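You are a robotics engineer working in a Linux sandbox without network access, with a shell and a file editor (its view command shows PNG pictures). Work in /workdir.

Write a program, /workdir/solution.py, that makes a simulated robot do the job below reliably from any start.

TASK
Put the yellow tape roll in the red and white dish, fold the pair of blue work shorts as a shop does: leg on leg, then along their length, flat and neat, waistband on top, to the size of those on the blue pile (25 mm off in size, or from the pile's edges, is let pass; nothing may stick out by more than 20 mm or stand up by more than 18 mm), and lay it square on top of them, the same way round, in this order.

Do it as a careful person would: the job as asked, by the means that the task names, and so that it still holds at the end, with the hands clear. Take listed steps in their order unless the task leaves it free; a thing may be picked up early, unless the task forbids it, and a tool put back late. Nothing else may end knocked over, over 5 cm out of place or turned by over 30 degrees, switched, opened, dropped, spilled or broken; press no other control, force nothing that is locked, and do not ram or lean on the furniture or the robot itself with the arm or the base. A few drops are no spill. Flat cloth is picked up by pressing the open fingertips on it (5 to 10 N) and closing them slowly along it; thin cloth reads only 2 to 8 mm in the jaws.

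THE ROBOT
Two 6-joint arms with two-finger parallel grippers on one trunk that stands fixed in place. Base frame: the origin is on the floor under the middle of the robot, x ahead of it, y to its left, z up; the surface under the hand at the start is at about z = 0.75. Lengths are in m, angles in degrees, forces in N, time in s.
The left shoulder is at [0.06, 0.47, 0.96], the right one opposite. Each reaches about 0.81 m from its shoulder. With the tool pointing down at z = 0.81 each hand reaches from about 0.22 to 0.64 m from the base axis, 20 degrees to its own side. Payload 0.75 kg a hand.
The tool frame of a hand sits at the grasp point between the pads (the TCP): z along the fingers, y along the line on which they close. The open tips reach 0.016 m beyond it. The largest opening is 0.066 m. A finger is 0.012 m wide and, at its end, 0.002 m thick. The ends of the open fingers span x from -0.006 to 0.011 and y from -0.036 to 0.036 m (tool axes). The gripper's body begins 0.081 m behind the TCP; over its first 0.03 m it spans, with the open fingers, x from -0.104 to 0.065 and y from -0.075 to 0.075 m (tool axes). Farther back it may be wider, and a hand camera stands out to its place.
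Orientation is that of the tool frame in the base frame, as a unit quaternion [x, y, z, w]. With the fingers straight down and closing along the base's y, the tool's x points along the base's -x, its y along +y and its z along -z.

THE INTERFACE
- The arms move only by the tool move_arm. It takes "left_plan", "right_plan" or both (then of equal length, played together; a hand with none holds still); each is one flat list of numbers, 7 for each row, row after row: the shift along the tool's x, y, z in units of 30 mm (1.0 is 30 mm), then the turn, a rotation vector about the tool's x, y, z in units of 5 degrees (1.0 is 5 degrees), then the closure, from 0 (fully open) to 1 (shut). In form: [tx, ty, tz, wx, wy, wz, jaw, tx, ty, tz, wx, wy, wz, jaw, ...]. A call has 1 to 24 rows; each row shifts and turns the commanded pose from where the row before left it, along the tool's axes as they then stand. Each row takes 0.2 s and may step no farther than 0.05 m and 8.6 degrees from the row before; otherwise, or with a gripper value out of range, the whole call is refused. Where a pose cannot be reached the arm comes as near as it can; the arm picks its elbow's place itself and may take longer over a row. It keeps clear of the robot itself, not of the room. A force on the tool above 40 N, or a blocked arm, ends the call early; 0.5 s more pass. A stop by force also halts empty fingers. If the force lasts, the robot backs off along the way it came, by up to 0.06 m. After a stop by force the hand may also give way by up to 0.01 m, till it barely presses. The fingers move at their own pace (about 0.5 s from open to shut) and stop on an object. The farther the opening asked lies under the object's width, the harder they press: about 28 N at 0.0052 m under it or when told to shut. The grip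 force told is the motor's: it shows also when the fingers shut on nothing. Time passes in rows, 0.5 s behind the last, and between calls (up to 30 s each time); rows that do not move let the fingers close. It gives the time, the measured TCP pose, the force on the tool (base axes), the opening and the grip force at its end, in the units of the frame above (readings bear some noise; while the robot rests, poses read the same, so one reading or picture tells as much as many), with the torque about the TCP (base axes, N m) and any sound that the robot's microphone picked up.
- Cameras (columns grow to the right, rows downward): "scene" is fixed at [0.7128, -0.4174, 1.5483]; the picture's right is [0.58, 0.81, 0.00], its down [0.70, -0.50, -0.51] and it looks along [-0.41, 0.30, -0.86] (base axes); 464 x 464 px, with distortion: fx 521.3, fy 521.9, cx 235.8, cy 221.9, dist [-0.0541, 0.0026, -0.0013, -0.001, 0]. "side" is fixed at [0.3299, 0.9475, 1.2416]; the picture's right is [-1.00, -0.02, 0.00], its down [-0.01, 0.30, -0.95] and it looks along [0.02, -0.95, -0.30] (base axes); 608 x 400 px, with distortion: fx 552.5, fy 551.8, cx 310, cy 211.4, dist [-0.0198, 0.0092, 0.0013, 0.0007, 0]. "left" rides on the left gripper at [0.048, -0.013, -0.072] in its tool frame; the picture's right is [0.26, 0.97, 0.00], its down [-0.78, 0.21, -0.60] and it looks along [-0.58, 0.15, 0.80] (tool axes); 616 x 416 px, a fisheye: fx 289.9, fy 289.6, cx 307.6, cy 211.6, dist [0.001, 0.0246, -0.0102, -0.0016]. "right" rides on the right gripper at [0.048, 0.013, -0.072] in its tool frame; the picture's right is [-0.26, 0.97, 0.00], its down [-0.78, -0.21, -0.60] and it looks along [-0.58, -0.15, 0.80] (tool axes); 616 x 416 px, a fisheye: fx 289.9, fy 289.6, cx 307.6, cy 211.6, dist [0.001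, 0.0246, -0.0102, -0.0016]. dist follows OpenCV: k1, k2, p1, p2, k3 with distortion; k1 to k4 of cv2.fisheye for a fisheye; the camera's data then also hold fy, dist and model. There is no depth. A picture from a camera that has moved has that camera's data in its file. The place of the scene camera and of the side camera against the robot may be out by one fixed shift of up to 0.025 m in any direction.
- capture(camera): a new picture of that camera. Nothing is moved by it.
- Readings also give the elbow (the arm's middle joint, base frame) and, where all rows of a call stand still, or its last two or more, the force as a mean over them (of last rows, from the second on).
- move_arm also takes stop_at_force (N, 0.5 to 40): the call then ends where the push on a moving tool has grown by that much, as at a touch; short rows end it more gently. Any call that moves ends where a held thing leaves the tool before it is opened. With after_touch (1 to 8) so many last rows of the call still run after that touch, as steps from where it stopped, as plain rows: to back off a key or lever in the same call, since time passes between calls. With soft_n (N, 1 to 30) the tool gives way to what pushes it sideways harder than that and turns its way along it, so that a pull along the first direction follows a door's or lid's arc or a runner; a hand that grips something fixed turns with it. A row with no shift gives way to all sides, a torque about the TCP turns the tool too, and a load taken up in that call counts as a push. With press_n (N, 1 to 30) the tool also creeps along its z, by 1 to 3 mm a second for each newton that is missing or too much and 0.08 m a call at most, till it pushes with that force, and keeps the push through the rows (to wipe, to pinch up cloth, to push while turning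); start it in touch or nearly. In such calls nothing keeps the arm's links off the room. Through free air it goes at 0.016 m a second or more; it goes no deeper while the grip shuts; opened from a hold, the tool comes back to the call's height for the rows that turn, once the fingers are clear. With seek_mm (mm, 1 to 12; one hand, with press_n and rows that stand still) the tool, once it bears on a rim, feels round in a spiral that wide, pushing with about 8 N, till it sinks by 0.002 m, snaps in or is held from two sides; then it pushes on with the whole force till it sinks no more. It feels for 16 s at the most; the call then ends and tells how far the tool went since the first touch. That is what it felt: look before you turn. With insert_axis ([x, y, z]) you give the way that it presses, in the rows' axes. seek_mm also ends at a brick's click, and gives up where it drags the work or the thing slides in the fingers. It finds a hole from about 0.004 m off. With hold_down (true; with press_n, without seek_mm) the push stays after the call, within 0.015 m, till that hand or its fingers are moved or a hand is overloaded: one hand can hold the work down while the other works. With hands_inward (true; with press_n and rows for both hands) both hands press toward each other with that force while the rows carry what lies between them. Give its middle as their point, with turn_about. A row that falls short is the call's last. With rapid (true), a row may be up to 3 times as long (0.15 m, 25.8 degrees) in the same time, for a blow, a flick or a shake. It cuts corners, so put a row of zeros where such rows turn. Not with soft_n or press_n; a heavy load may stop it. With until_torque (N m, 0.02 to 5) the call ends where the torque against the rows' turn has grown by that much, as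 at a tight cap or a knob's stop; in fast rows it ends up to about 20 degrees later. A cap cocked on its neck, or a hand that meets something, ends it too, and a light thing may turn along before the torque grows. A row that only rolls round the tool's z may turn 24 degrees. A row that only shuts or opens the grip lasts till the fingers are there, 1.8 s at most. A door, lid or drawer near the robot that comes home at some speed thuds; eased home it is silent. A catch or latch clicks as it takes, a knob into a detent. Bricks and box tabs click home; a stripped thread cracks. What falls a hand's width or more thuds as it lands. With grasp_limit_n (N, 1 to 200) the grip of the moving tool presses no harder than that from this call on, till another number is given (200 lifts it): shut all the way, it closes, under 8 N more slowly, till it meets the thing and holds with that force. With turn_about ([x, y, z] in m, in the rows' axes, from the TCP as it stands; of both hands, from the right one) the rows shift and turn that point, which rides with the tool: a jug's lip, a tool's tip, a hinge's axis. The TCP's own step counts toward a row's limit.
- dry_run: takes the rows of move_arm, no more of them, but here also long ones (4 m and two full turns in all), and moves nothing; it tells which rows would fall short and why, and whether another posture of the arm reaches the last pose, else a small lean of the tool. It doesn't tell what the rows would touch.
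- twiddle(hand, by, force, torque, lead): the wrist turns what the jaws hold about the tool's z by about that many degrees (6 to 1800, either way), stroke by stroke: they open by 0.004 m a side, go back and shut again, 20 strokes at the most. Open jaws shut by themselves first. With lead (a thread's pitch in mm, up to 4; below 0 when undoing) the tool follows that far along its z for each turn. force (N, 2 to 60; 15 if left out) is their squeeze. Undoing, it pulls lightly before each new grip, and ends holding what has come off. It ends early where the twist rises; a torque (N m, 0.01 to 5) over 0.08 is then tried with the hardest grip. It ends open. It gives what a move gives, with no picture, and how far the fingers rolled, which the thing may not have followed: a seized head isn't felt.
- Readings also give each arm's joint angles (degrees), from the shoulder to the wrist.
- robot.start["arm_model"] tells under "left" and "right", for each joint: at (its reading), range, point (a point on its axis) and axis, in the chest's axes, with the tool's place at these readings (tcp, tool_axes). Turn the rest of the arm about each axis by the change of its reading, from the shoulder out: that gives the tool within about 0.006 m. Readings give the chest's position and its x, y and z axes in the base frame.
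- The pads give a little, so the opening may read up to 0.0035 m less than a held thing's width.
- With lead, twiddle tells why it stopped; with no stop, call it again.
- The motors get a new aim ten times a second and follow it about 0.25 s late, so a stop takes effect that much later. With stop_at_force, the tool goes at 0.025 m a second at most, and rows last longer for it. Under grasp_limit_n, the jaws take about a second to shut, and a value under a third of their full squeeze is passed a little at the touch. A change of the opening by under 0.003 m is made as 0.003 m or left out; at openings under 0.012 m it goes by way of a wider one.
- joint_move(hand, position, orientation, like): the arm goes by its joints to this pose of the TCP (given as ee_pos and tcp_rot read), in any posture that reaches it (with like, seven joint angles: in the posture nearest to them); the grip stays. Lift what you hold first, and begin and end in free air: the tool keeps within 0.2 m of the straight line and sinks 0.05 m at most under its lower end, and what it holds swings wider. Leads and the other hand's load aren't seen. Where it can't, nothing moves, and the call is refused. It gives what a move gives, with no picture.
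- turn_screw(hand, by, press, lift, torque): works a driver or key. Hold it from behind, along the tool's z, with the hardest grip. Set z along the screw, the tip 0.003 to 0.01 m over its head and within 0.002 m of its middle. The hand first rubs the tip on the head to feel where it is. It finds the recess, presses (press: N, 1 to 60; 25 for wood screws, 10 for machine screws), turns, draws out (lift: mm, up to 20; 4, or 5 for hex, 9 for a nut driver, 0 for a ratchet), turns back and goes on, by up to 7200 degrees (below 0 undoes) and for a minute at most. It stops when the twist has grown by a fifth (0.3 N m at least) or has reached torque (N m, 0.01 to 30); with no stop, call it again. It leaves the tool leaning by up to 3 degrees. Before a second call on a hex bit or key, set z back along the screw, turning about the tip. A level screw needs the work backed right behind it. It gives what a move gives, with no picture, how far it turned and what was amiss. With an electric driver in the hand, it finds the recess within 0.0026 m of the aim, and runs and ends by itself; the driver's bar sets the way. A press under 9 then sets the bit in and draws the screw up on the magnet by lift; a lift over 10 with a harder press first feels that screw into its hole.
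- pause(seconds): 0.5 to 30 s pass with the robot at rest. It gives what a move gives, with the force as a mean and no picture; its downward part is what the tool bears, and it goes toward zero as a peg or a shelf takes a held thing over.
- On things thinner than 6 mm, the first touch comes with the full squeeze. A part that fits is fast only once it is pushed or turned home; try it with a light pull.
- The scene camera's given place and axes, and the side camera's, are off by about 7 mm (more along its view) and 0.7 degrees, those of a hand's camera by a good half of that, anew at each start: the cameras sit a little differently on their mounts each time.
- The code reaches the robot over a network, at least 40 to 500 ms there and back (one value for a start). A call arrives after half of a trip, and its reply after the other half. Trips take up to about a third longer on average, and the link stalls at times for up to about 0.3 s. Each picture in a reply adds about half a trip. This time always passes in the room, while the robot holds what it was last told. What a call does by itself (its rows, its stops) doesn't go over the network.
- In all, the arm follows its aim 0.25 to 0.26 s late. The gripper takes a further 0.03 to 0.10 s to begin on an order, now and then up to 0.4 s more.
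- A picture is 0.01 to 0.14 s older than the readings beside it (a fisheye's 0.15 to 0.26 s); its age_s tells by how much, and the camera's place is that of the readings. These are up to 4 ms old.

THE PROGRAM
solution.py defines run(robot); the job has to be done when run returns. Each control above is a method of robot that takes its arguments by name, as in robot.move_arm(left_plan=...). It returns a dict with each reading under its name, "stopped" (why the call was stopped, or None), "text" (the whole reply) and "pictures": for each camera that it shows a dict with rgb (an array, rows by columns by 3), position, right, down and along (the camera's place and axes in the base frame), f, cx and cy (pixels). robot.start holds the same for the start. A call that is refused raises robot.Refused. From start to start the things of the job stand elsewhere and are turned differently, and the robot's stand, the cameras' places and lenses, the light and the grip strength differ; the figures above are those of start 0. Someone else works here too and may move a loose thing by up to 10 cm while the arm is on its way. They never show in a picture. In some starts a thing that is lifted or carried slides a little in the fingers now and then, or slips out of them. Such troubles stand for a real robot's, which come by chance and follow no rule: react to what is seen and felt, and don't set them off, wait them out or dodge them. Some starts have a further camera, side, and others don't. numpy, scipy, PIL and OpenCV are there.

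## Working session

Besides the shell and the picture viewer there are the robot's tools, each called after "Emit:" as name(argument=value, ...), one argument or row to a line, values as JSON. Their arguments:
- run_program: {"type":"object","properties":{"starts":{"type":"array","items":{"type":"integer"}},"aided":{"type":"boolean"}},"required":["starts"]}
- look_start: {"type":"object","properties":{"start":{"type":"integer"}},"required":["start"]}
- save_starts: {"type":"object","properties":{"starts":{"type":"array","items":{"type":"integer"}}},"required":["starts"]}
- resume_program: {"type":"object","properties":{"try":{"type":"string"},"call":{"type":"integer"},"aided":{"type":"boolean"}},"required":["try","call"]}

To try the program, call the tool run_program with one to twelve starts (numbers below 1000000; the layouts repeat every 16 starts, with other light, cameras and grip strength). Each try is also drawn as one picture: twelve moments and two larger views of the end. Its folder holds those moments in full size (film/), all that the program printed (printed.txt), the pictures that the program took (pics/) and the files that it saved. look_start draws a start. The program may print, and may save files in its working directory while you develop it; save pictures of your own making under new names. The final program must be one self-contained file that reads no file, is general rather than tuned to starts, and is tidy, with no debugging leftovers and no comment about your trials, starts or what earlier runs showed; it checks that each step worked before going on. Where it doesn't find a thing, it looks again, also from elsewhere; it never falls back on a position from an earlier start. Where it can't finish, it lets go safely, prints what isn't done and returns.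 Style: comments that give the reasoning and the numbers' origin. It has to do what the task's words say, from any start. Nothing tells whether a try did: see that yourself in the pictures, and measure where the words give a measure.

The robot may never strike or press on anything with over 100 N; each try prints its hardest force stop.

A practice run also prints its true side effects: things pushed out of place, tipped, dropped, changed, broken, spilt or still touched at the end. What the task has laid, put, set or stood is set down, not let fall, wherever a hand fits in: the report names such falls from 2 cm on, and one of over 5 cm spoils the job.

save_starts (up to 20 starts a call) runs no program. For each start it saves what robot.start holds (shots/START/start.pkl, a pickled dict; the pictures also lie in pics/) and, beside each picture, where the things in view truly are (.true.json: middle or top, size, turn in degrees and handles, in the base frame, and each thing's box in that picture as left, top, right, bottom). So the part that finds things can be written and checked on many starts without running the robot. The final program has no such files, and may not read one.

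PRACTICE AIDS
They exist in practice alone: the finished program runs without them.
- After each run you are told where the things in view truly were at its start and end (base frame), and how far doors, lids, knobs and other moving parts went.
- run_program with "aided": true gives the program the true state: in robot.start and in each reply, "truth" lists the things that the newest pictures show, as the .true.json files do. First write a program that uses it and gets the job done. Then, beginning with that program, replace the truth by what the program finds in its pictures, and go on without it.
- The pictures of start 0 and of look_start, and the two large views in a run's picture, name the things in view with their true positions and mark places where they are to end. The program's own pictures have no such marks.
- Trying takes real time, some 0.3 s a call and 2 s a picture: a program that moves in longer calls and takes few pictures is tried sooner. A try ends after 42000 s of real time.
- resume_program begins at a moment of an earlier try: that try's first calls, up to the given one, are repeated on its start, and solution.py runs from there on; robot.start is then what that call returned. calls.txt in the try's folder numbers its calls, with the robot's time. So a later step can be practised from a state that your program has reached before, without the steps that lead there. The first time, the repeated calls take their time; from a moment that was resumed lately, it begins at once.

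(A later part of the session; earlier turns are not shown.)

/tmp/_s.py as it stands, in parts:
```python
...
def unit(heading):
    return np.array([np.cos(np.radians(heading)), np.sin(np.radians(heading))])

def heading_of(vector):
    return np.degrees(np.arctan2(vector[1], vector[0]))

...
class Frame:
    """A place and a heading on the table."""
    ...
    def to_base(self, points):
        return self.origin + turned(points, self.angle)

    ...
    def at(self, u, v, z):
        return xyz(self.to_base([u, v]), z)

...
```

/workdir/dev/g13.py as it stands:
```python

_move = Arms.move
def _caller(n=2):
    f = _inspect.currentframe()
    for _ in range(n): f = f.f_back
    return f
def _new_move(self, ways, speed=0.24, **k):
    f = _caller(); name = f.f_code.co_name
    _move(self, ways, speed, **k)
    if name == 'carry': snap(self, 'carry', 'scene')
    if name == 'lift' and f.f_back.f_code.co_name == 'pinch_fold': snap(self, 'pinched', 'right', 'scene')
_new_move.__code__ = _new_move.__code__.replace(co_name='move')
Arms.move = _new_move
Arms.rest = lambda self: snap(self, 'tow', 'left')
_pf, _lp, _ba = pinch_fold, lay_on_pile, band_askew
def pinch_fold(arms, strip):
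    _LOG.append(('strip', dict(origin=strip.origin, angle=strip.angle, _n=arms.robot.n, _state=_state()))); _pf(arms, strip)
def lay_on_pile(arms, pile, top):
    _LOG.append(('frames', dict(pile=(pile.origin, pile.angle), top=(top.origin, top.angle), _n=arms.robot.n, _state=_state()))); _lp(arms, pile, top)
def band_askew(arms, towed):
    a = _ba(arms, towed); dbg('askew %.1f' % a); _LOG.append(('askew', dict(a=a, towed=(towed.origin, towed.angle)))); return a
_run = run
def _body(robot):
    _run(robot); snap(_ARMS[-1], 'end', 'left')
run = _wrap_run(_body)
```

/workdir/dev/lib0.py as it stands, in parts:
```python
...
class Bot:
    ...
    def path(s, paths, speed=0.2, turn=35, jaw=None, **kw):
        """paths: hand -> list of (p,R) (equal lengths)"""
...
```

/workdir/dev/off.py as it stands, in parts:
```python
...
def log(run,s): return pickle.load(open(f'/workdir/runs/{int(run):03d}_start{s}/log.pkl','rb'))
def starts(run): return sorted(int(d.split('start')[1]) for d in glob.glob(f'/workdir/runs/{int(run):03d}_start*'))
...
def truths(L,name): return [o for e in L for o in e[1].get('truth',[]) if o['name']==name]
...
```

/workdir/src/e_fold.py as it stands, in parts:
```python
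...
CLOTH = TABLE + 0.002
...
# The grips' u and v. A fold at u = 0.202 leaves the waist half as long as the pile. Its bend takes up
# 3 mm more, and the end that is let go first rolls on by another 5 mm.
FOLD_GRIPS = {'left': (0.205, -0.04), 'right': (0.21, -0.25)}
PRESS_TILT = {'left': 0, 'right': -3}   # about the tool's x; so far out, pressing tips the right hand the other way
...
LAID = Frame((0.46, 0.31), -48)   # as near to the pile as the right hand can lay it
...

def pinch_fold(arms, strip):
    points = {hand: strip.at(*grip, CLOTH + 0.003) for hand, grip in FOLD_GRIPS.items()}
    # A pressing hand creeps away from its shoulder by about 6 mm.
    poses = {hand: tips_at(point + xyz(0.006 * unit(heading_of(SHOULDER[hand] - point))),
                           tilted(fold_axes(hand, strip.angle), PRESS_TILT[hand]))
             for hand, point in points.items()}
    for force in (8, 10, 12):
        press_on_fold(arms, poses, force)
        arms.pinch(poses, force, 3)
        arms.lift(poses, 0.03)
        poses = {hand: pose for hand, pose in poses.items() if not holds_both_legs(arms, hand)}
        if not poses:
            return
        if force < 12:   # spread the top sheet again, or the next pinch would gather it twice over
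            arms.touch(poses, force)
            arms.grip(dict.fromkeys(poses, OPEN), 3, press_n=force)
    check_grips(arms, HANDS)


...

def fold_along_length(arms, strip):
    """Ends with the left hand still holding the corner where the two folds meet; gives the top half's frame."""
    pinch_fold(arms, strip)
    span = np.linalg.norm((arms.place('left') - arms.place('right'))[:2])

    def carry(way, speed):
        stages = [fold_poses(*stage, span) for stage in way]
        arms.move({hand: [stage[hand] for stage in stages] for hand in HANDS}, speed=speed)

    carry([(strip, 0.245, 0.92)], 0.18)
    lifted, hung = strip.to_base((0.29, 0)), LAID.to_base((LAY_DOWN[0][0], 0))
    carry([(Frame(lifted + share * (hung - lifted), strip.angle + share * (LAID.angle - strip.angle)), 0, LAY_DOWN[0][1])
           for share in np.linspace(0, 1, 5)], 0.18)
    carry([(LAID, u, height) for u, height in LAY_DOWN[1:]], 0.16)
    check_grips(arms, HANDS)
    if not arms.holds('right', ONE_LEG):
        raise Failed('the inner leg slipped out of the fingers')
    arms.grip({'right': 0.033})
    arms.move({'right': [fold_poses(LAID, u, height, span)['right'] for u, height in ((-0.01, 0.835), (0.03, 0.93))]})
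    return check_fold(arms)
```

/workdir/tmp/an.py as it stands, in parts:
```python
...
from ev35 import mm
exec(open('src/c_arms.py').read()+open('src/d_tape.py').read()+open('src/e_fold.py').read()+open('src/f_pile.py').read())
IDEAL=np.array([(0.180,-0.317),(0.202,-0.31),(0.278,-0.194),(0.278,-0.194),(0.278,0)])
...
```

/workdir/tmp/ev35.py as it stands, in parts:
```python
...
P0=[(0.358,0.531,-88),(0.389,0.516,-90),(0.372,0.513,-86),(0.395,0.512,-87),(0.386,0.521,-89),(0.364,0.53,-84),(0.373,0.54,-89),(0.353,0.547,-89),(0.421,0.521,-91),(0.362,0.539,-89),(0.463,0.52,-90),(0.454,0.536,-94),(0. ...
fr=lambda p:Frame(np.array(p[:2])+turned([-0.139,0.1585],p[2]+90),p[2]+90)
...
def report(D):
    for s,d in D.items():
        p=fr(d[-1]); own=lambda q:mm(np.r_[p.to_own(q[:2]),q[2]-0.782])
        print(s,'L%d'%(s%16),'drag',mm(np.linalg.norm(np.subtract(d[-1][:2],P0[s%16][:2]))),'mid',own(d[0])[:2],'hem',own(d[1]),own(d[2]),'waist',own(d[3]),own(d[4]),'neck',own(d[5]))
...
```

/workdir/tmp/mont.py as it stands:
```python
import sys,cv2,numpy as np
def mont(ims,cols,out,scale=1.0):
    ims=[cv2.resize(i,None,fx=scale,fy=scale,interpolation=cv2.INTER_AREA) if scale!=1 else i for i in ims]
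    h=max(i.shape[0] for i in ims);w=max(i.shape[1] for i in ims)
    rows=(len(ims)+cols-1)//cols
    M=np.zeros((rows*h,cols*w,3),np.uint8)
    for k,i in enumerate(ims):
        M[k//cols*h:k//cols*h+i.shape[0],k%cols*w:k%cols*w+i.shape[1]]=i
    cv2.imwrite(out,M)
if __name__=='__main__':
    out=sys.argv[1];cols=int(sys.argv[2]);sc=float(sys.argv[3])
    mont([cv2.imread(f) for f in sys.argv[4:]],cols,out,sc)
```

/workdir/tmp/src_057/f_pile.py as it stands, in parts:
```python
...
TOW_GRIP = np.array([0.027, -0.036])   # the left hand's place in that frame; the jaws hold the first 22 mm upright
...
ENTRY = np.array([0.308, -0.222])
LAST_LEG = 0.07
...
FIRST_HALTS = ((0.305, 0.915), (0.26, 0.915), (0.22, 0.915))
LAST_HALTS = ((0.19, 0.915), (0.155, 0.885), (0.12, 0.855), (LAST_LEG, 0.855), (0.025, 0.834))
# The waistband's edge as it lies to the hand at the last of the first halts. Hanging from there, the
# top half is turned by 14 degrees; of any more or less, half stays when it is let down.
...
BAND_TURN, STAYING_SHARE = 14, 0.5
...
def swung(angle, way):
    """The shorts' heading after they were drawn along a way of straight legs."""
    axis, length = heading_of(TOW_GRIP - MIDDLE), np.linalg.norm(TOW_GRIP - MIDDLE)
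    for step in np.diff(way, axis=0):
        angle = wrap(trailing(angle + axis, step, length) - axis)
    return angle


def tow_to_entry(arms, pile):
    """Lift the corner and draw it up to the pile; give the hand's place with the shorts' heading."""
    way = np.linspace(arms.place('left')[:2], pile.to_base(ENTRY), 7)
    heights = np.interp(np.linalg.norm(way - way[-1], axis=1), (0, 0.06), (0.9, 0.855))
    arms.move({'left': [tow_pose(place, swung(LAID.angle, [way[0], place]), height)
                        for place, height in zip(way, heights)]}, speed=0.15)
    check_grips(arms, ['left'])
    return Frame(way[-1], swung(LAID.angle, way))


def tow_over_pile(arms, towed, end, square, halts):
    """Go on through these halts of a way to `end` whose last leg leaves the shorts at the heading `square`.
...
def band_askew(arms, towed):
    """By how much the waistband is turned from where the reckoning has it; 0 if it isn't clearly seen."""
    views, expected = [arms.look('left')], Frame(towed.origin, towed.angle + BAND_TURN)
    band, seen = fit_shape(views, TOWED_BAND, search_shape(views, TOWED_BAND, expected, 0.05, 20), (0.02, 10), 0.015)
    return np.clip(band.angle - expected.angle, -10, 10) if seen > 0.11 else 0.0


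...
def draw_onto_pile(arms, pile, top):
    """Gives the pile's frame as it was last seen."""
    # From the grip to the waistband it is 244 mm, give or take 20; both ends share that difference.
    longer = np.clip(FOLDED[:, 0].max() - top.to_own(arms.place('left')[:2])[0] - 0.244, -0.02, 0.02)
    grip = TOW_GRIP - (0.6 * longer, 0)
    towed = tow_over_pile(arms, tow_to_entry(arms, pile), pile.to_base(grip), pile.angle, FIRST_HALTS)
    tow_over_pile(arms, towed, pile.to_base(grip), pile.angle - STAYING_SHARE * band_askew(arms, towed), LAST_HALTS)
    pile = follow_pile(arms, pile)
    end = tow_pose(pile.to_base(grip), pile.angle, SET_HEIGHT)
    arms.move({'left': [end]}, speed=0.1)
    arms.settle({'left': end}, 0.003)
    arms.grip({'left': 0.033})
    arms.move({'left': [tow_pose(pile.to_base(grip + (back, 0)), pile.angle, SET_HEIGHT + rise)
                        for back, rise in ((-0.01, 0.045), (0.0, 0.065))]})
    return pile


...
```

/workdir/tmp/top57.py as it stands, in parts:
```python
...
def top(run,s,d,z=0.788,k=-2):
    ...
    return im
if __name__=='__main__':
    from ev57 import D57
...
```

```bash
cd /workdir; python3 - <<'E'
def sub(p,*pairs):
    t=open(p).read()
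    for a,b in pairs:
        assert t.count(a)==1,(p,a,t.count(a))
        t=t.replace(a,b)
    open(p,'w').write(t)
sub('src/e_fold.py',
 ("rolls on by another 5 mm","rolls on by another 6 mm"),("'right': (0.21, -0.25)","'right': (0.211, -0.25)"),
 ("""def pinch_fold(arms, strip):
    points = {hand: strip.at(*grip, CLOTH + 0.003) for hand, grip in FOLD_GRIPS.items()}
""","""def pinch_fold(arms, strip, twist):
    \"\"\"The fold is set askew by half of `twist`, which lays the top half turned back on the legs by that.\"\"\"
    slope = np.radians(twist / 2)
    points = {hand: strip.at(u + slope * (FOLD_GRIPS['left'][1] - v), v, CLOTH + 0.003) for hand, (u, v) in FOLD_GRIPS.items()}
"""),
 ("def fold_along_length(arms, strip):","def fold_along_length(arms, strip, twist):"),
 ("    pinch_fold(arms, strip)\n","    pinch_fold(arms, strip, twist)\n"))
sub('src/f_pile.py',
 ("LAST_HALTS = ((0.19, 0.915), (0.155, 0.885), (0.12, 0.855), (LAST_LEG, 0.855), (0.025, 0.834))\n",
  "# From 0.12 m on the cloth climbs over the pile's edge and may take the top pair along, so those steps are short.\n"
  "LAST_HALTS = ((0.19, 0.915), (0.155, 0.885), (0.13, 0.863), (0.11, 0.855), (0.09, 0.855),\n"
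  "              (LAST_LEG, 0.855), (0.048, 0.845), (0.025, 0.834))\n"),
 ("def tow_to_entry(arms, pile):",
  '''def tow_twist(pile):
    """How far the way to this pile will turn the top half on the legs.

    Drawn up at a heading of 53 degrees the halves keep together; each degree more turns it by 0.22.
    """
    heading = heading_of(pile.to_base(ENTRY) - LAID.to_base((0, FOLD_GRIPS['left'][1])))
    return np.clip(0.22 * (heading - 53), -3, 3)


def tow_to_entry(arms, pile):'''),
 ("    tow_over_pile(arms, towed, pile.to_base(grip), pile.angle - STAYING_SHARE * band_askew(arms, towed), LAST_HALTS)\n",
  "    square = pile.angle - tow_twist(pile) - STAYING_SHARE * band_askew(arms, towed)\n"
  "    tow_over_pile(arms, towed, pile.to_base(grip), square, LAST_HALTS)\n"))
sub('src/g_run.py',("fold_along_length(arms, strip)","fold_along_length(arms, strip, tow_twist(pile))"))
sub('dev/g13.py',("def pinch_fold(arms, strip):","def pinch_fold(arms, strip, twist):"),("_pf(arms, strip)","_pf(arms, strip, twist)"))
E
cat > tmp/sat.py <<'E'
import sys; sys.path.insert(0,'dev'); sys.path.insert(0,'tmp')
from ev35 import *
exec(''.join(open('src/%s.py'%n).read() for n in ('c_arms','d_tape','e_fold','f_pile')))
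for k,q in enumerate(P0):
    p=fr(q); start=LAID.to_base((0,-0.04)); entry=p.to_base(ENTRY); end=p.to_base(TOW_GRIP)
    t=Frame(entry,swung(LAID.angle,[start,entry]))
    def go(t,square,halts):
        hs=np.arange(100,175,0.5); knees=[end-LAST_LEG*unit(square+h) for h in hs]
        i=np.argmin([abs(swung(t.angle,[t.origin,k,end])-square) for k in knees]); knee=knees[i]
        c=np.array([end,knee,t.origin]); d=(0,LAST_LEG,LAST_LEG+np.linalg.norm(t.origin-knee))
        fin=swung(t.angle,[t.origin,knee,end])
        for g,_ in halts:
            pl=np.array([np.interp(g,d,x) for x in c.T]); t=Frame(pl,swung(t.angle,[t.origin,pl]))
        return t,hs[i],fin-p.angle
    t,h,_=go(t,p.angle,FIRST_HALTS); tw=tow_twist(p)
    print('L%d twist %.1f first %.0f'%(k,tw,h),*['| %.0f %.1f'%go(t,p.angle-tw-0.5*a,LAST_HALTS)[1:] for a in (-6,0,6)])
E
python3 tmp/sat.py; dev/build.sh; python3 dev/mock.py 0 7 10 2>&1 | tail -12 | cut -c1-150
```

```text
L0 twist 2.1 first 130 | 134 0.9 | 118 -2.1 | 101 -5.1
L1 twist -0.0 first 134 | 148 3.0 | 134 -0.0 | 119 -3.0
L2 twist 0.9 first 135 | 144 2.0 | 130 -0.9 | 115 -3.9
L3 twist -0.3 first 138 | 154 3.3 | 140 0.2 | 125 -2.8
L4 twist 0.4 first 134 | 146 2.6 | 132 -0.4 | 118 -3.3
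L5 twist 1.9 first 134 | 140 1.1 | 125 -1.9 | 108 -4.9
L6 twist 1.6 first 130 | 138 1.4 | 123 -1.5 | 106 -4.6
L7 twist 2.7 first 126 | 128 0.2 | 112 -2.7 | 100 -4.9
L8 twist -1.3 first 138 | 158 4.3 | 144 1.3 | 130 -1.7
L9 twist 2.1 first 128 | 133 0.9 | 118 -2.1 | 100 -5.1
L10 twist -2.7 first 147 | 172 5.7 | 159 2.7 | 146 -0.3
L11 twist -2.1 first 140 | 163 5.1 | 150 2.1 | 136 -0.9
L12 twist 0.6 first 132 | 143 2.4 | 129 -0.6 | 113 -3.6
L13 twist 0.6 first 134 | 146 2.4 | 132 -0.6 | 116 -3.7
L14 twist -2.7 first 156 | 174 4.4 | 168 2.8 | 155 -0.3
L15 twist -1.7 first 148 | 170 4.7 | 156 1.7 | 142 -1.3
approach:680 hands starts [0, 7, 10] e.g. 0.05
touch:670 hands starts [0, 7, 10] e.g. 0.046
touch:671 hands starts [0, 7, 10] e.g. 0.049
touch:671 left platform starts [0, 7, 10] e.g. [0.271 0.072 0.77 ]
touch:674 left platform starts [0, 7, 10] e.g. [0.271 0.072 0.77 ]
touch:674 hands starts [0, 7, 10] e.g. 0.049
pinch_fold:1082 left platform starts [0, 7, 10] e.g. [0.271 0.072 0.77 ]
pinch_fold:1082 hands starts [0, 7, 10] e.g. 0.049
clamp:666 left platform starts [0, 7, 10] e.g. [0.271 0.072 0.77 ]
clamp:666 hands starts [0, 7, 10] e.g. 0.049
lift:689 hands starts [0, 7, 10] e.g. 0.04
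carry:1113 hands starts [0, 7, 10] e.g. 0.048
```

```bash
cd /workdir; python3 dev/mock.py 0 10 2>&1 | grep -v "hands starts\|left platform" | cut -c1-160 | head; cp solution.py tmp/solution_058.py; rm -rf tmp/src_058; cp -r src tmp/src_058
```

```text
Not done: laying them square on the pile. Reason: cloth shows beyond the edges of the pile.
0 197s; Not done: laying them square on the pile. Reason: cloth shows beyond the edges of the pile.
10 197s; 
```

Emit:
run_program(
  starts=[148,216,218,219,221,222,223,224,227,229,230,231],
)

```text
start 148: the program ran to its end; ended at 234 s after 167 calls; force stops 0; side effects: none; picture: runs/058_start148/film.png
truly, at the start (base frame, m): yellow tape roll middle [0.529, -0.353, 0.759], turned -111.0 degrees; pocket dish top [0.298, -0.395, 0.758], turned -80.0 degrees; pair of blue work shorts middle [0.461, 0.02, 0.753], its own corners (two of the hem, then the upper outer ends) [[0.223, 0.337, 0.756], [0.223, -0.297, 0.756], [0.703, -0.178, 0.757], [0.702, 0.214, 0.761]], the middle of its top edge [0.703, 0.02, 0.752], 100% lying open; red and white dish middle [0.298, -0.395, 0.767], turned -80.0 degrees
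truly, at the end (base frame, m): yellow tape roll middle [0.29, -0.395, 0.767], turned -103.0 degrees; pocket dish top [0.298, -0.395, 0.758], turned -80.0 degrees; pair of blue work shorts middle [0.371, 0.541, 0.79], its own corners (two of the hem, then the upper outer ends) [[0.409, 0.358, 0.772], [0.448, 0.366, 0.786], [0.528, 0.489, 0.786], [0.526, 0.491, 0.797]], the middle of its top edge [0.524, 0.684, 0.786], 32% lying open; folded pair of blue work shorts middle [0.386, 0.521, 0.774], turned -89.0 degrees; folded pair of blue work shorts middle [0.381, 0.515, 0.758], turned -91.0 degrees; red and white dish middle [0.298, -0.395, 0.767], turned -80.0 degrees
The tape roll is in the dish and the shorts lie folded on the pile.

start 216: the program ran to its end; ended at 293 s after 188 calls; force stops 0; side effects: none; picture: runs/058_start216/film.png
truly, at the start (base frame, m): yellow tape roll middle [0.447, -0.381, 0.759], turned -121.0 degrees; pocket dish top [0.267, -0.413, 0.758], turned -102.0 degrees; pair of blue work shorts middle [0.461, 0.02, 0.753], its own corners (two of the hem, then the upper outer ends) [[0.223, 0.337, 0.756], [0.223, -0.297, 0.756], [0.703, -0.178, 0.757], [0.702, 0.215, 0.761]], the middle of its top edge [0.703, 0.02, 0.752], 100% lying open; red and white dish middle [0.267, -0.413, 0.767], turned -102.0 degrees
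truly, at the end (base frame, m): yellow tape roll middle [0.261, -0.416, 0.767], turned -116.0 degrees; pair of blue work shorts middle [0.416, 0.546, 0.79], its own corners (two of the hem, then the upper outer ends) [[0.483, 0.372, 0.781], [0.491, 0.38, 0.787], [0.577, 0.491, 0.78], [0.561, 0.486, 0.796]], the middle of its top edge [0.565, 0.682, 0.796], 31% lying open; folded pair of blue work shorts middle [0.421, 0.521, 0.774], turned -91.0 degrees; folded pair of blue work shorts middle [0.416, 0.515, 0.758], turned -94.0 degrees
The tape roll is in the dish and the shorts lie folded on the pile.

start 218: the program ran to its end; ended at 247 s after 162 calls; force stops 0; side effects: none; picture: runs/058_start218/film.png
truly, at the start (base frame, m): yellow tape roll middle [0.472, -0.365, 0.759], turned -118.0 degrees; pocket dish top [0.277, -0.418, 0.758], turned -84.0 degrees; pair of blue work shorts middle [0.461, 0.02, 0.753], its own corners (two of the hem, then the upper outer ends) [[0.223, 0.337, 0.756], [0.223, -0.297, 0.756], [0.703, -0.178, 0.757], [0.702, 0.215, 0.761]], the middle of its top edge [0.703, 0.02, 0.752], 100% lying open; red and white dish middle [0.277, -0.418, 0.767], turned -84.0 degrees
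truly, at the end (base frame, m): yellow tape roll middle [0.273, -0.421, 0.767], turned -113.0 degrees; pocket dish top [0.277, -0.418, 0.758], turned -84.0 degrees; pair of blue work shorts middle [0.453, 0.559, 0.791], its own corners (two of the hem, then the upper outer ends) [[0.532, 0.4, 0.783], [0.555, 0.402, 0.784], [0.601, 0.498, 0.786], [0.587, 0.496, 0.796]], the middle of its top edge [0.6, 0.688, 0.797], 31% lying open; folded pair of blue work shorts middle [0.463, 0.52, 0.774], turned -90.0 degrees; folded pair of blue work shorts middle [0.457, 0.514, 0.758], turned -92.0 degrees
The tape roll is in the dish and the shorts lie folded on the pile.

start 219: the program ran to its end; ended at 216 s after 163 calls; force stops 0; side effects: none; picture: runs/058_start219/film.png
truly, at the start (base frame, m): yellow tape roll middle [0.499, -0.321, 0.759], turned -73.0 degrees; pocket dish top [0.301, -0.389, 0.758], turned -126.0 degrees; pair of blue work shorts middle [0.461, 0.02, 0.753], its own corners (two of the hem, then the upper outer ends) [[0.223, 0.337, 0.756], [0.223, -0.297, 0.756], [0.703, -0.178, 0.757], [0.702, 0.214, 0.761]], the middle of its top edge [0.703, 0.02, 0.752], 100% lying open; red and white dish middle [0.301, -0.389, 0.767], turned -126.0 degrees
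truly, at the end (base frame, m): yellow tape roll middle [0.294, -0.392, 0.767], turned -63.0 degrees; pair of blue work shorts middle [0.446, 0.558, 0.79], its own corners (two of the hem, then the upper outer ends) [[0.489, 0.374, 0.782], [0.513, 0.38, 0.777], [0.601, 0.495, 0.786], [0.587, 0.501, 0.797]], the middle of its top edge [0.603, 0.69, 0.788], 32% lying open; folded pair of blue work shorts middle [0.454, 0.536, 0.774], turned -94.0 degrees; folded pair of blue work shorts middle [0.448, 0.53, 0.758], turned -96.0 degrees; red and white dish middle [0.301, -0.389, 0.767], turned -126.0 degrees
The tape roll is in the dish and the shorts lie folded on the pile.

start 221: the program ran to its end; ended at 211 s after 165 calls; force stops 0; side effects: none; picture: runs/058_start221/film.png
truly, at the start (base frame, m): yellow tape roll middle [0.482, -0.406, 0.759], turned -99.0 degrees; pocket dish top [0.315, -0.411, 0.758], turned -88.0 degrees; pair of blue work shorts middle [0.461, 0.02, 0.753], its own corners (two of the hem, then the upper outer ends) [[0.223, 0.337, 0.756], [0.223, -0.297, 0.756], [0.703, -0.178, 0.757], [0.702, 0.215, 0.761]], the middle of its top edge [0.703, 0.02, 0.752], 100% lying open; red and white dish middle [0.315, -0.411, 0.767], turned -88.0 degrees
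truly, at the end (base frame, m): yellow tape roll middle [0.303, -0.415, 0.767], turned -87.0 degrees; pocket dish top [0.312, -0.412, 0.758], turned -90.0 degrees; pair of blue work shorts middle [0.365, 0.561, 0.79], its own corners (two of the hem, then the upper outer ends) [[0.444, 0.401, 0.784], [0.468, 0.408, 0.789], [0.52, 0.512, 0.786], [0.512, 0.497, 0.796]], the middle of its top edge [0.512, 0.693, 0.795], 32% lying open; folded pair of blue work shorts middle [0.385, 0.527, 0.774], turned -88.0 degrees; folded pair of blue work shorts middle [0.38, 0.521, 0.758], turned -91.0 degrees; red and white dish middle [0.312, -0.412, 0.767], turned -90.0 degrees
The tape roll is in the dish and the shorts lie folded on the pile.

start 222: the program ran to its end; ended at 162 s after 118 calls; force stops 0; side effects: none; picture: runs/058_start222/film.png
truly, at the start (base frame, m): yellow tape roll middle [0.553, -0.302, 0.759], turned -74.0 degrees; pocket dish top [0.286, -0.391, 0.758], turned -97.0 degrees; pair of blue work shorts middle [0.461, 0.02, 0.753], its own corners (two of the hem, then the upper outer ends) [[0.223, 0.337, 0.756], [0.223, -0.297, 0.756], [0.703, -0.178, 0.757], [0.702, 0.214, 0.761]], the middle of its top edge [0.703, 0.02, 0.752], 100% lying open; red and white dish middle [0.286, -0.391, 0.767], turned -97.0 degrees
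truly, at the end (base frame, m): yellow tape roll middle [0.283, -0.395, 0.767], turned -80.0 degrees; pocket dish top [0.286, -0.391, 0.758], turned -97.0 degrees; pair of blue work shorts middle [0.438, 0.168, 0.76], its own corners (two of the hem, then the upper outer ends) [[0.337, 0.044, 0.751], [0.369, -0.007, 0.755], [0.534, 0.033, 0.753], [0.51, 0.021, 0.76]], the middle of its top edge [0.64, 0.166, 0.773], 32% lying open; folded pair of blue work shorts middle [0.49, 0.53, 0.774], turned -84.0 degrees; folded pair of blue work shorts middle [0.485, 0.524, 0.758], turned -87.0 degrees; red and white dish middle [0.286, -0.391, 0.767], turned -97.0 degrees
Not done: folding them along their length; laying them square on the pile. Reason: the second fold did not come to lie flat and even.

start 223: the program ran to its end; ended at 257 s after 173 calls; force stops 0; side effects: none; picture: runs/058_start223/film.png
truly, at the start (base frame, m): yellow tape roll middle [0.499, -0.348, 0.759], turned -62.0 degrees; pocket dish top [0.313, -0.381, 0.758], turned -99.0 degrees; pair of blue work shorts middle [0.461, 0.02, 0.753], its own corners (two of the hem, then the upper outer ends) [[0.223, 0.337, 0.756], [0.223, -0.297, 0.756], [0.703, -0.178, 0.757], [0.702, 0.215, 0.761]], the middle of its top edge [0.703, 0.02, 0.752], 100% lying open; red and white dish middle [0.313, -0.381, 0.767], turned -99.0 degrees
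truly, at the end (base frame, m): yellow tape roll middle [0.305, -0.384, 0.767], turned -58.0 degrees; pocket dish top [0.313, -0.381, 0.758], turned -99.0 degrees; pair of blue work shorts middle [0.431, 0.537, 0.79], its own corners (two of the hem, then the upper outer ends) [[0.496, 0.374, 0.783], [0.514, 0.376, 0.792], [0.594, 0.504, 0.783], [0.584, 0.485, 0.789]], the middle of its top edge [0.572, 0.68, 0.796], 33% lying open; folded pair of blue work shorts middle [0.442, 0.519, 0.774], turned -85.0 degrees; folded pair of blue work shorts middle [0.437, 0.513, 0.758], turned -88.0 degrees; red and white dish middle [0.313, -0.381, 0.767], turned -99.0 degrees
The tape roll is in the dish and the shorts lie folded on the pile.

start 224: the program ran to its end; ended at 294 s after 197 calls; force stops 0; side effects: none; picture: runs/058_start224/film.png
truly, at the start (base frame, m): yellow tape roll middle [0.468, -0.373, 0.759], turned -129.0 degrees; pocket dish top [0.302, -0.403, 0.758], turned -93.0 degrees; pair of blue work shorts middle [0.461, 0.02, 0.753], its own corners (two of the hem, then the upper outer ends) [[0.223, 0.337, 0.756], [0.223, -0.297, 0.756], [0.703, -0.178, 0.757], [0.702, 0.214, 0.761]], the middle of its top edge [0.703, 0.02, 0.752], 100% lying open; red and white dish middle [0.302, -0.403, 0.767], turned -93.0 degrees
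truly, at the end (base frame, m): yellow tape roll middle [0.296, -0.404, 0.767], turned -128.0 degrees; pocket dish top [0.302, -0.403, 0.758], turned -93.0 degrees; pair of blue work shorts middle [0.346, 0.557, 0.791], its own corners (two of the hem, then the upper outer ends) [[0.427, 0.394, 0.788], [0.461, 0.426, 0.788], [0.482, 0.493, 0.785], [0.487, 0.488, 0.796]], the middle of its top edge [0.496, 0.674, 0.8], 32% lying open; folded pair of blue work shorts middle [0.358, 0.531, 0.774], turned -88.0 degrees; folded pair of blue work shorts middle [0.352, 0.524, 0.758], turned -91.0 degrees; red and white dish middle [0.302, -0.403, 0.767], turned -93.0 degrees
Not done: laying them square on the pile. Reason: cloth shows beyond the edges of the pile.

start 227: the program ran to its end; ended at 228 s after 171 calls; force stops 0; side effects: none; picture: runs/058_start227/film.png
truly, at the start (base frame, m): yellow tape roll middle [0.534, -0.314, 0.759], turned -88.0 degrees; pocket dish top [0.308, -0.374, 0.758], turned -96.0 degrees; pair of blue work shorts middle [0.461, 0.02, 0.753], its own corners (two of the hem, then the upper outer ends) [[0.223, 0.337, 0.756], [0.223, -0.297, 0.756], [0.703, -0.178, 0.757], [0.702, 0.215, 0.761]], the middle of its top edge [0.703, 0.02, 0.752], 100% lying open; red and white dish middle [0.308, -0.374, 0.767], turned -96.0 degrees
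truly, at the end (base frame, m): yellow tape roll middle [0.293, -0.376, 0.767], turned -84.0 degrees; pocket dish top [0.303, -0.375, 0.758], turned -96.0 degrees; pair of blue work shorts middle [0.378, 0.535, 0.79], its own corners (two of the hem, then the upper outer ends) [[0.422, 0.359, 0.787], [0.441, 0.355, 0.785], [0.543, 0.485, 0.786], [0.53, 0.49, 0.799]], the middle of its top edge [0.533, 0.68, 0.788], 33% lying open; folded pair of blue work shorts middle [0.395, 0.512, 0.774], turned -87.0 degrees; folded pair of blue work shorts middle [0.39, 0.506, 0.758], turned -90.0 degrees; red and white dish middle [0.303, -0.375, 0.767], turned -96.0 degrees
The tape roll is in the dish and the shorts lie folded on the pile.

start 229: the program ran to its end; ended at 232 s after 182 calls; force stops 0; side effects: none; picture: runs/058_start229/film.png
truly, at the start (base frame, m): yellow tape roll middle [0.545, -0.309, 0.759], turned -59.0 degrees; pocket dish top [0.271, -0.401, 0.758], turned -105.0 degrees; pair of blue work shorts middle [0.461, 0.02, 0.753], its own corners (two of the hem, then the upper outer ends) [[0.223, 0.337, 0.756], [0.223, -0.297, 0.756], [0.703, -0.178, 0.757], [0.702, 0.215, 0.761]], the middle of its top edge [0.703, 0.02, 0.752], 100% lying open; red and white dish middle [0.271, -0.401, 0.767], turned -105.0 degrees
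truly, at the end (base frame, m): yellow tape roll middle [0.258, -0.406, 0.767], turned -49.0 degrees; pocket dish top [0.267, -0.402, 0.758], turned -106.0 degrees; pair of blue work shorts middle [0.338, 0.556, 0.79], its own corners (two of the hem, then the upper outer ends) [[0.398, 0.378, 0.792], [0.423, 0.386, 0.79], [0.495, 0.507, 0.787], [0.481, 0.507, 0.799]], the middle of its top edge [0.474, 0.701, 0.787], 32% lying open; folded pair of blue work shorts middle [0.364, 0.53, 0.774], turned -84.0 degrees; folded pair of blue work shorts middle [0.359, 0.524, 0.758], turned -86.0 degrees
The tape roll is in the dish and the shorts lie folded on the pile.

start 230: the program ran to its end; ended at 217 s after 167 calls; force stops 0; side effects: none; picture: runs/058_start230/film.png
truly, at the start (base frame, m): yellow tape roll middle [0.515, -0.305, 0.759], turned -96.0 degrees; pocket dish top [0.28, -0.403, 0.758], turned -98.0 degrees; pair of blue work shorts middle [0.461, 0.02, 0.753], its own corners (two of the hem, then the upper outer ends) [[0.223, 0.337, 0.756], [0.223, -0.297, 0.756], [0.703, -0.178, 0.757], [0.702, 0.215, 0.761]], the middle of its top edge [0.703, 0.02, 0.752], 100% lying open; red and white dish middle [0.28, -0.403, 0.767], turned -98.0 degrees
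truly, at the end (base frame, m): yellow tape roll middle [0.276, -0.405, 0.767], turned -87.0 degrees; pair of blue work shorts middle [0.351, 0.577, 0.79], its own corners (two of the hem, then the upper outer ends) [[0.421, 0.411, 0.784], [0.447, 0.413, 0.786], [0.499, 0.511, 0.786], [0.495, 0.509, 0.799]], the middle of its top edge [0.503, 0.704, 0.791], 31% lying open; folded pair of blue work shorts middle [0.372, 0.541, 0.774], turned -89.0 degrees; folded pair of blue work shorts middle [0.367, 0.534, 0.758], turned -92.0 degrees
The tape roll is in the dish and the shorts lie folded on the pile.

start 231: the program ran to its end; ended at 211 s after 161 calls; force stops 0; side effects: none; picture: runs/058_start231/film.png
truly, at the start (base frame, m): yellow tape roll middle [0.46, -0.39, 0.759], turned -86.0 degrees; pocket dish top [0.28, -0.411, 0.758], turned -102.0 degrees; pair of blue work shorts middle [0.461, 0.02, 0.753], its own corners (two of the hem, then the upper outer ends) [[0.223, 0.337, 0.756], [0.223, -0.297, 0.756], [0.703, -0.178, 0.757], [0.702, 0.215, 0.761]], the middle of its top edge [0.703, 0.02, 0.752], 100% lying open; red and white dish middle [0.28, -0.411, 0.767], turned -102.0 degrees
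truly, at the end (base frame, m): yellow tape roll middle [0.273, -0.412, 0.767], turned -84.0 degrees; pocket dish top [0.28, -0.411, 0.758], turned -102.0 degrees; pair of blue work shorts middle [0.339, 0.574, 0.791], its own corners (two of the hem, then the upper outer ends) [[0.414, 0.403, 0.783], [0.441, 0.42, 0.781], [0.492, 0.52, 0.785], [0.481, 0.511, 0.798]], the middle of its top edge [0.485, 0.704, 0.796], 32% lying open; folded pair of blue work shorts middle [0.353, 0.547, 0.774], turned -89.0 degrees; folded pair of blue work shorts middle [0.347, 0.541, 0.758], turned -92.0 degrees
The tape roll is in the dish and the shorts lie folded on the pile.
```

```bash
cd /workdir; cat > tmp/ev58.py <<'E'
import sys; sys.path.insert(0,'tmp')
from ev35 import *
D58={148:[(0.371,0.541,0.79),(0.409,0.358,0.772),(0.448,0.366,0.786),(0.528,0.489,0.786),(0.526,0.491,0.797),(0.524,0.684,0.786),(0.386,0.521,-89)],
216:[(0.416,0.546,0.79),(0.483,0.372,0.781),(0.491,0.38,0.787),(0.577,0.491,0.78),(0.561,0.486,0.796),(0.565,0.682,0.796),(0.421,0.521,-91)],
218:[(0.453,0.559,0.791),(0.532,0.4,0.783),(0.555,0.402,0.784),(0.601,0.498,0.786),(0.587,0.496,0.796),(0.6,0.688,0.797),(0.463,0.52,-90)],
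219:[(0.446,0.558,0.79),(0.489,0.374,0.782),(0.513,0.38,0.777),(0.601,0.495,0.786),(0.587,0.501,0.797),(0.603,0.69,0.788),(0.454,0.536,-94)],
221:[(0.365,0.561,0.79),(0.444,0.401,0.784),(0.468,0.408,0.789),(0.52,0.512,0.786),(0.512,0.497,0.796),(0.512,0.693,0.795),(0.385,0.527,-88)],
223:[(0.431,0.537,0.79),(0.496,0.374,0.783),(0.514,0.376,0.792),(0.594,0.504,0.783),(0.584,0.485,0.789),(0.572,0.68,0.796),(0.442,0.519,-85)],
224:[(0.346,0.557,0.791),(0.427,0.394,0.788),(0.461,0.426,0.788),(0.482,0.493,0.785),(0.487,0.488,0.796),(0.496,0.674,0.8),(0.358,0.531,-88)],
227:[(0.378,0.535,0.79),(0.422,0.359,0.787),(0.441,0.355,0.785),(0.543,0.485,0.786),(0.53,0.49,0.799),(0.533,0.68,0.788),(0.395,0.512,-87)],
229:[(0.338,0.556,0.79),(0.398,0.378,0.792),(0.423,0.386,0.79),(0.495,0.507,0.787),(0.481,0.507,0.799),(0.474,0.701,0.787),(0.364,0.53,-84)],
230:[(0.351,0.577,0.79),(0.421,0.411,0.784),(0.447,0.413,0.786),(0.499,0.511,0.786),(0.495,0.509,0.799),(0.503,0.704,0.791),(0.372,0.541,-89)],
231:[(0.339,0.574,0.791),(0.414,0.403,0.783),(0.441,0.42,0.781),(0.492,0.52,0.785),(0.481,0.511,0.798),(0.485,0.704,0.796),(0.353,0.547,-89)]}
if __name__=='__main__': report(D58)
E
python3 tmp/ev58.py; python3 - <<'E'
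import sys; sys.path.insert(0,'tmp'); sys.path.insert(0,'dev')
from top57 import *
from ev58 import D58
mont([top(58,s,d) for s,d in D58.items()],4,'tmp/m.png')
E
ls runs/058_start222/pics | grep png | tail -8 | tr '\n' ' '; tail -32 runs/058_start222/calls.txt | tr '\n' ';'
```

```text
148 L4 drag 0 mid [124, -138] hem [159, -322, -10] [198, -315, 4] waist [280, -193, 4] [278, -191, 15] neck [280, 2, 4]
216 L8 drag 0 mid [134, -134] hem [204, -306, -1] [211, -298, 5] waist [295, -186, -2] [280, -191, 14] neck [280, 5, 14]
218 L10 drag 0 mid [129, -119] hem [208, -278, 1] [231, -276, 2] waist [277, -180, 4] [263, -182, 14] neck [276, 9, 15]
219 L11 drag 0 mid [129, -137] hem [185, -318, 0] [209, -310, -5] waist [289, -189, 4] [274, -184, 15] neck [277, 6, 6]
221 L13 drag 0 mid [120, -124] hem [194, -286, 2] [218, -280, 7] waist [273, -178, 4] [265, -193, 14] neck [272, 3, 13]
223 L15 drag 0 mid [130, -140] hem [180, -308, 1] [198, -307, 10] waist [289, -187, 1] [277, -205, 7] neck [283, -9, 14]
224 L0 drag 0 mid [128, -132] hem [203, -298, 6] [238, -267, 6] waist [262, -201, 3] [266, -206, 14] neck [282, -20, 18]
227 L3 drag 0 mid [123, -135] hem [158, -313, 5] [177, -318, 3] waist [285, -193, 4] [273, -188, 17] neck [286, 2, 6]
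229 L5 drag 0 mid [116, -130] hem [157, -313, 10] [183, -308, 8] waist [267, -195, 5] [253, -194, 17] neck [266, 0, 5]
230 L6 drag 1 mid [119, -122] hem [186, -289, 2] [212, -288, 4] waist [265, -191, 4] [261, -193, 17] neck [273, 2, 9]
231 L7 drag 0 mid [125, -131] hem [197, -304, 1] [225, -287, -1] waist [278, -188, 3] [266, -197, 16] neck [274, -4, 14]
098_left.png 101_left.png 102_right.png 103_scene.png 132_right.png 133_scene.png 135_right.png 136_scene.png 87 116.7 s move_arm;88 117.6 s move_arm;89 118.6 s move_arm;90 119.8 s move_arm;91 121.2 s move_arm;92 122.3 s move_arm;93 123.1 s move_arm;94 124.0 s move_arm;95 125.5 s move_arm;96 127.0 s move_arm;97 127.9 s move_arm;98 128.9 s move_arm;99 130.4 s move_arm;100 131.9 s move_arm;101 134.7 s move_arm;102 135.6 s move_arm;103 137.4 s move_arm;104 139.0 s move_arm;105 143.8 s move_arm;106 147.5 s move_arm;107 148.6 s move_arm;108 150.3 s move_arm;109 152.3 s move_arm;110 152.5 s capture;111 152.8 s capture;112 154.3 s move_arm;113 154.5 s capture;114 154.8 s capture;115 157.0 s move_arm;116 158.7 s move_arm;117 160.5 s move_arm;118 161.4 s move_arm;
```

View /workdir/tmp/m.png

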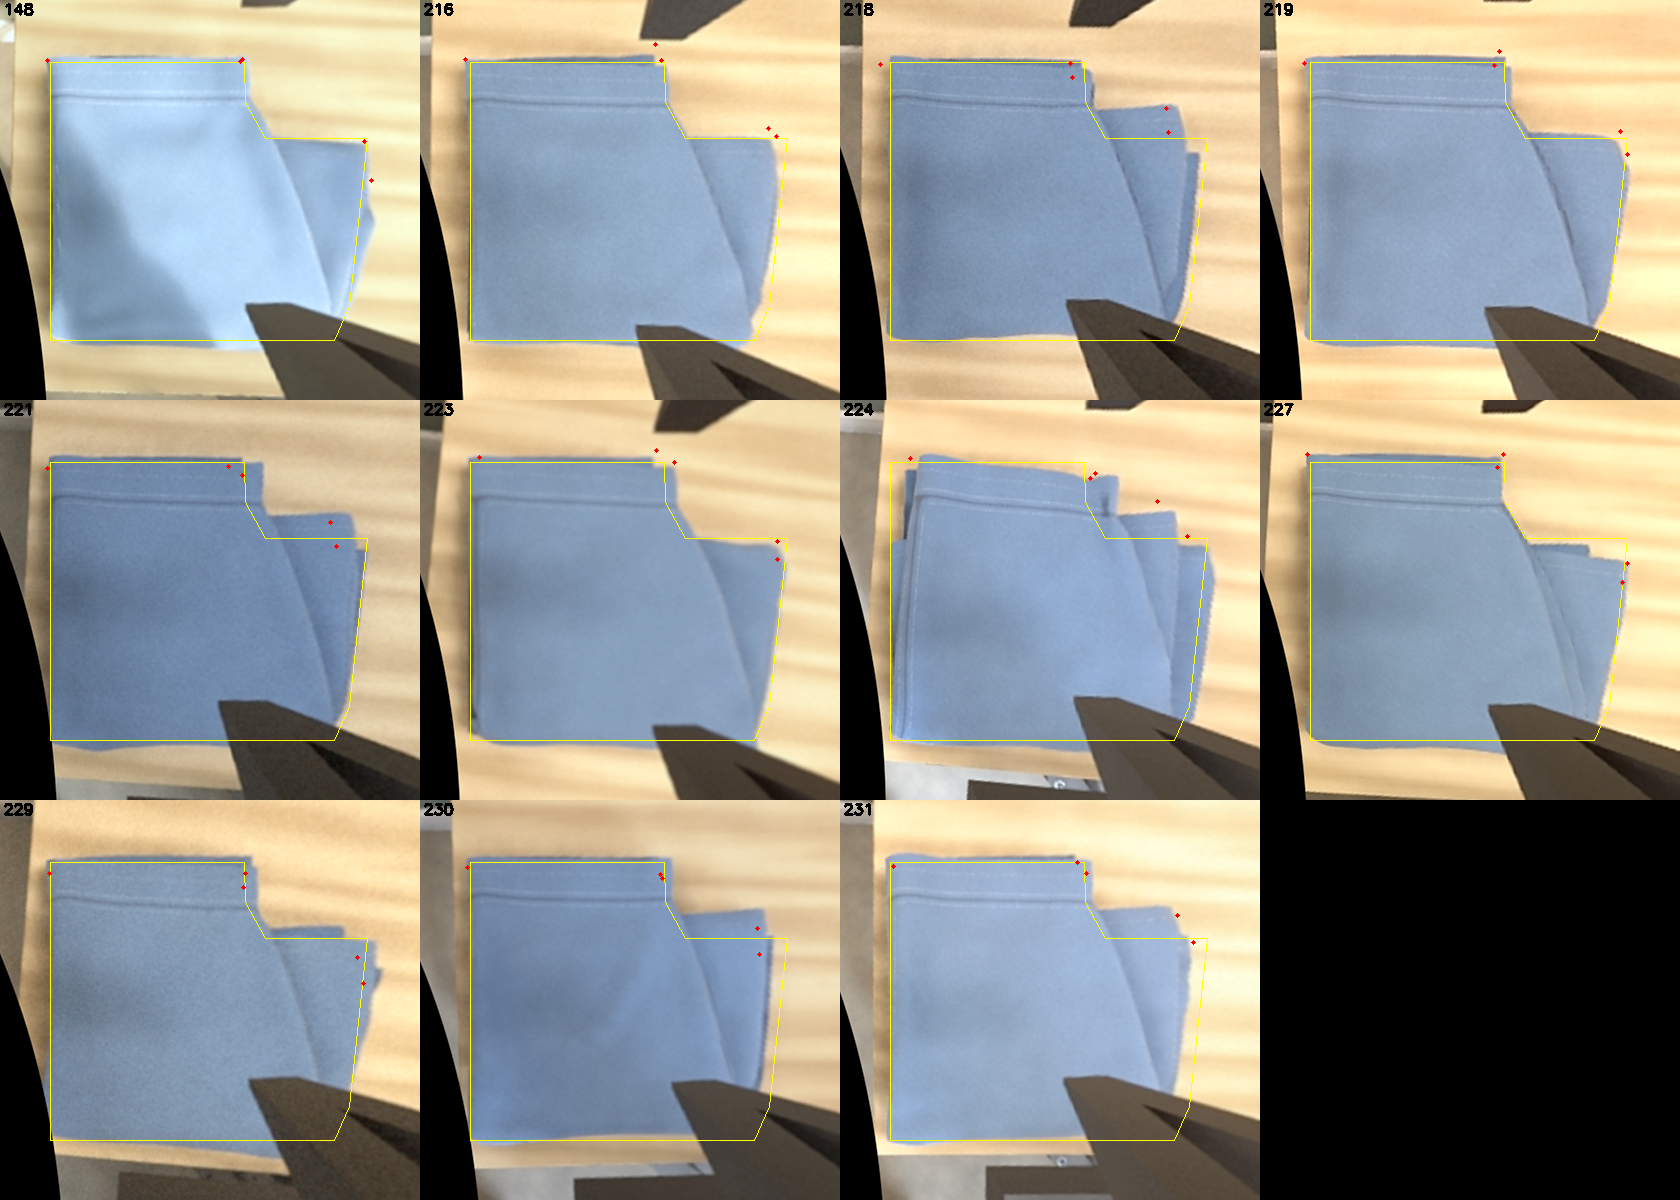

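View /workdir/runs/058_start222/film.png

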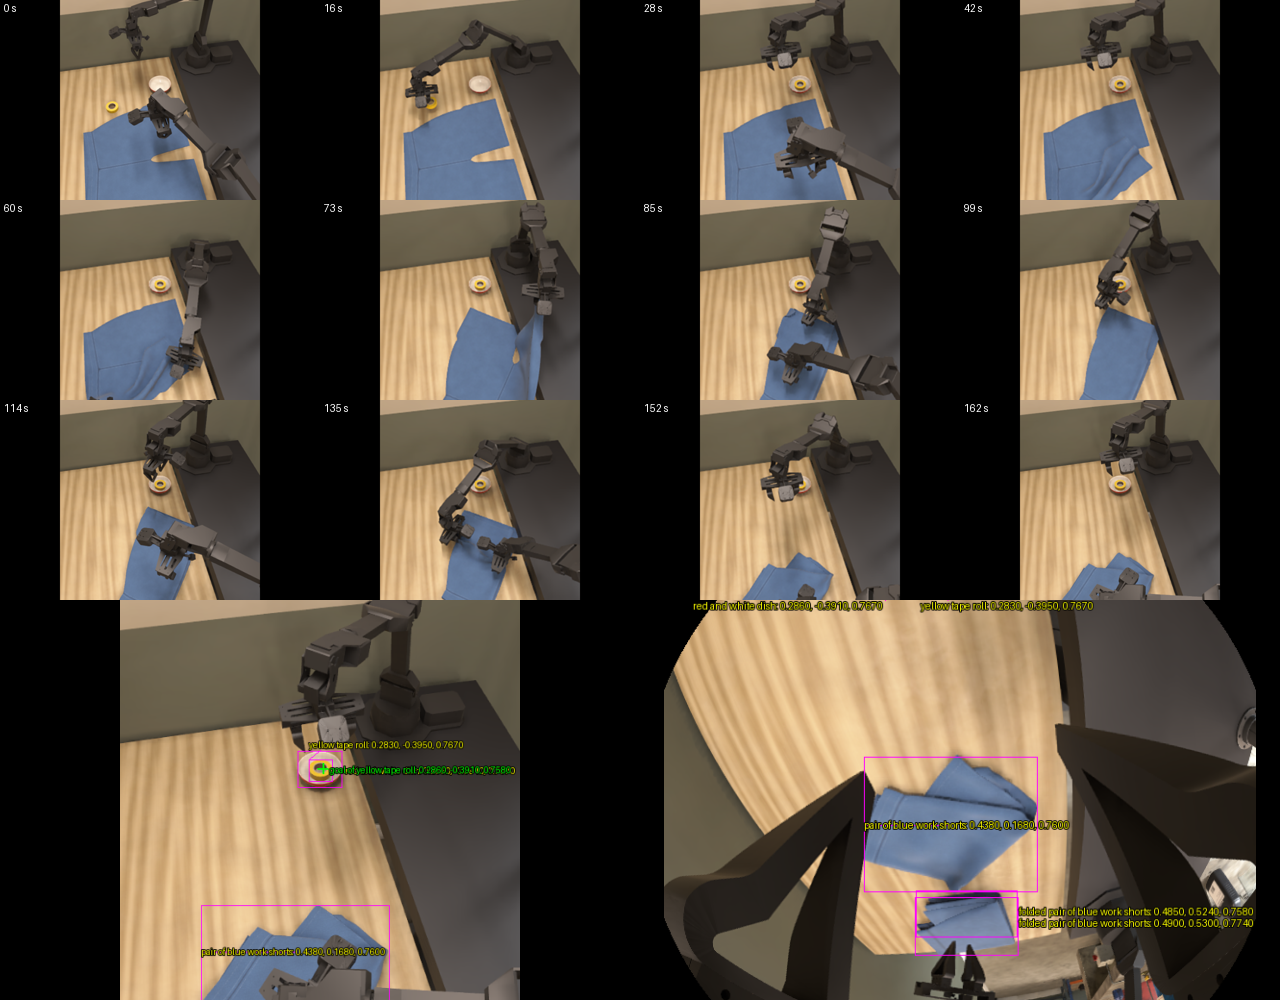

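```bash
cd /workdir; python3 tmp/mont.py tmp/m.png 3 1.0 runs/058_start222/pics/{102_right,132_right,135_right,103_scene,133_scene}.png runs/058_start222/film/09*.png; python3 - <<'E'
import sys; sys.path.insert(0,'dev')
from off import *
for s in starts(56):
    L=log(56,s); o=[o for e in L if e[0].startswith('cap') for o in e[1].get('truth',[]) if o['name'].startswith('pair')][-1]
    P=[q for q in truths(L,'folded pair of blue work shorts') if q['centre'][2]>0.77][-1]
    if s==101: print(o); print(P)
    print(s,o.get('size'),o.get('yaw'),P['yaw'])
E
```

```text
{'name': 'pair of blue work shorts', 'centre': [0.355, 0.562, 0.79], 'corners': [[0.457, 0.399, 0.788], [0.477, 0.725, 0.787], [0.227, 0.68, 0.799], [0.242, 0.407, 0.792]], 'top_z': 0.808, 'own_corners': [[0.43, 0.377, 0.795], [0.457, 0.399, 0.788], [0.512, 0.545, 0.784], [0.505, 0.526, 0.792]], 'lies_open': 0.33, 'neck': [0.478, 0.719, 0.794]}
{'name': 'folded pair of blue work shorts', 'centre': [0.364, 0.53, 0.774], 'size': [0.317, 0.278, 0.016], 'yaw': -84.0, 'tilt': 0, 'foot_top_z': [0.766, 0.782]}
101 None None -84.0
120 None None -91.0
121 None None -89.0
122 None None -90.0
123 None None -93.0
134 None None -88.0
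136 None None -91.0
141 None None -88.0
159 None None -85.0
193 None None -90.0
202 None None -90.0
203 None None -94.0
```

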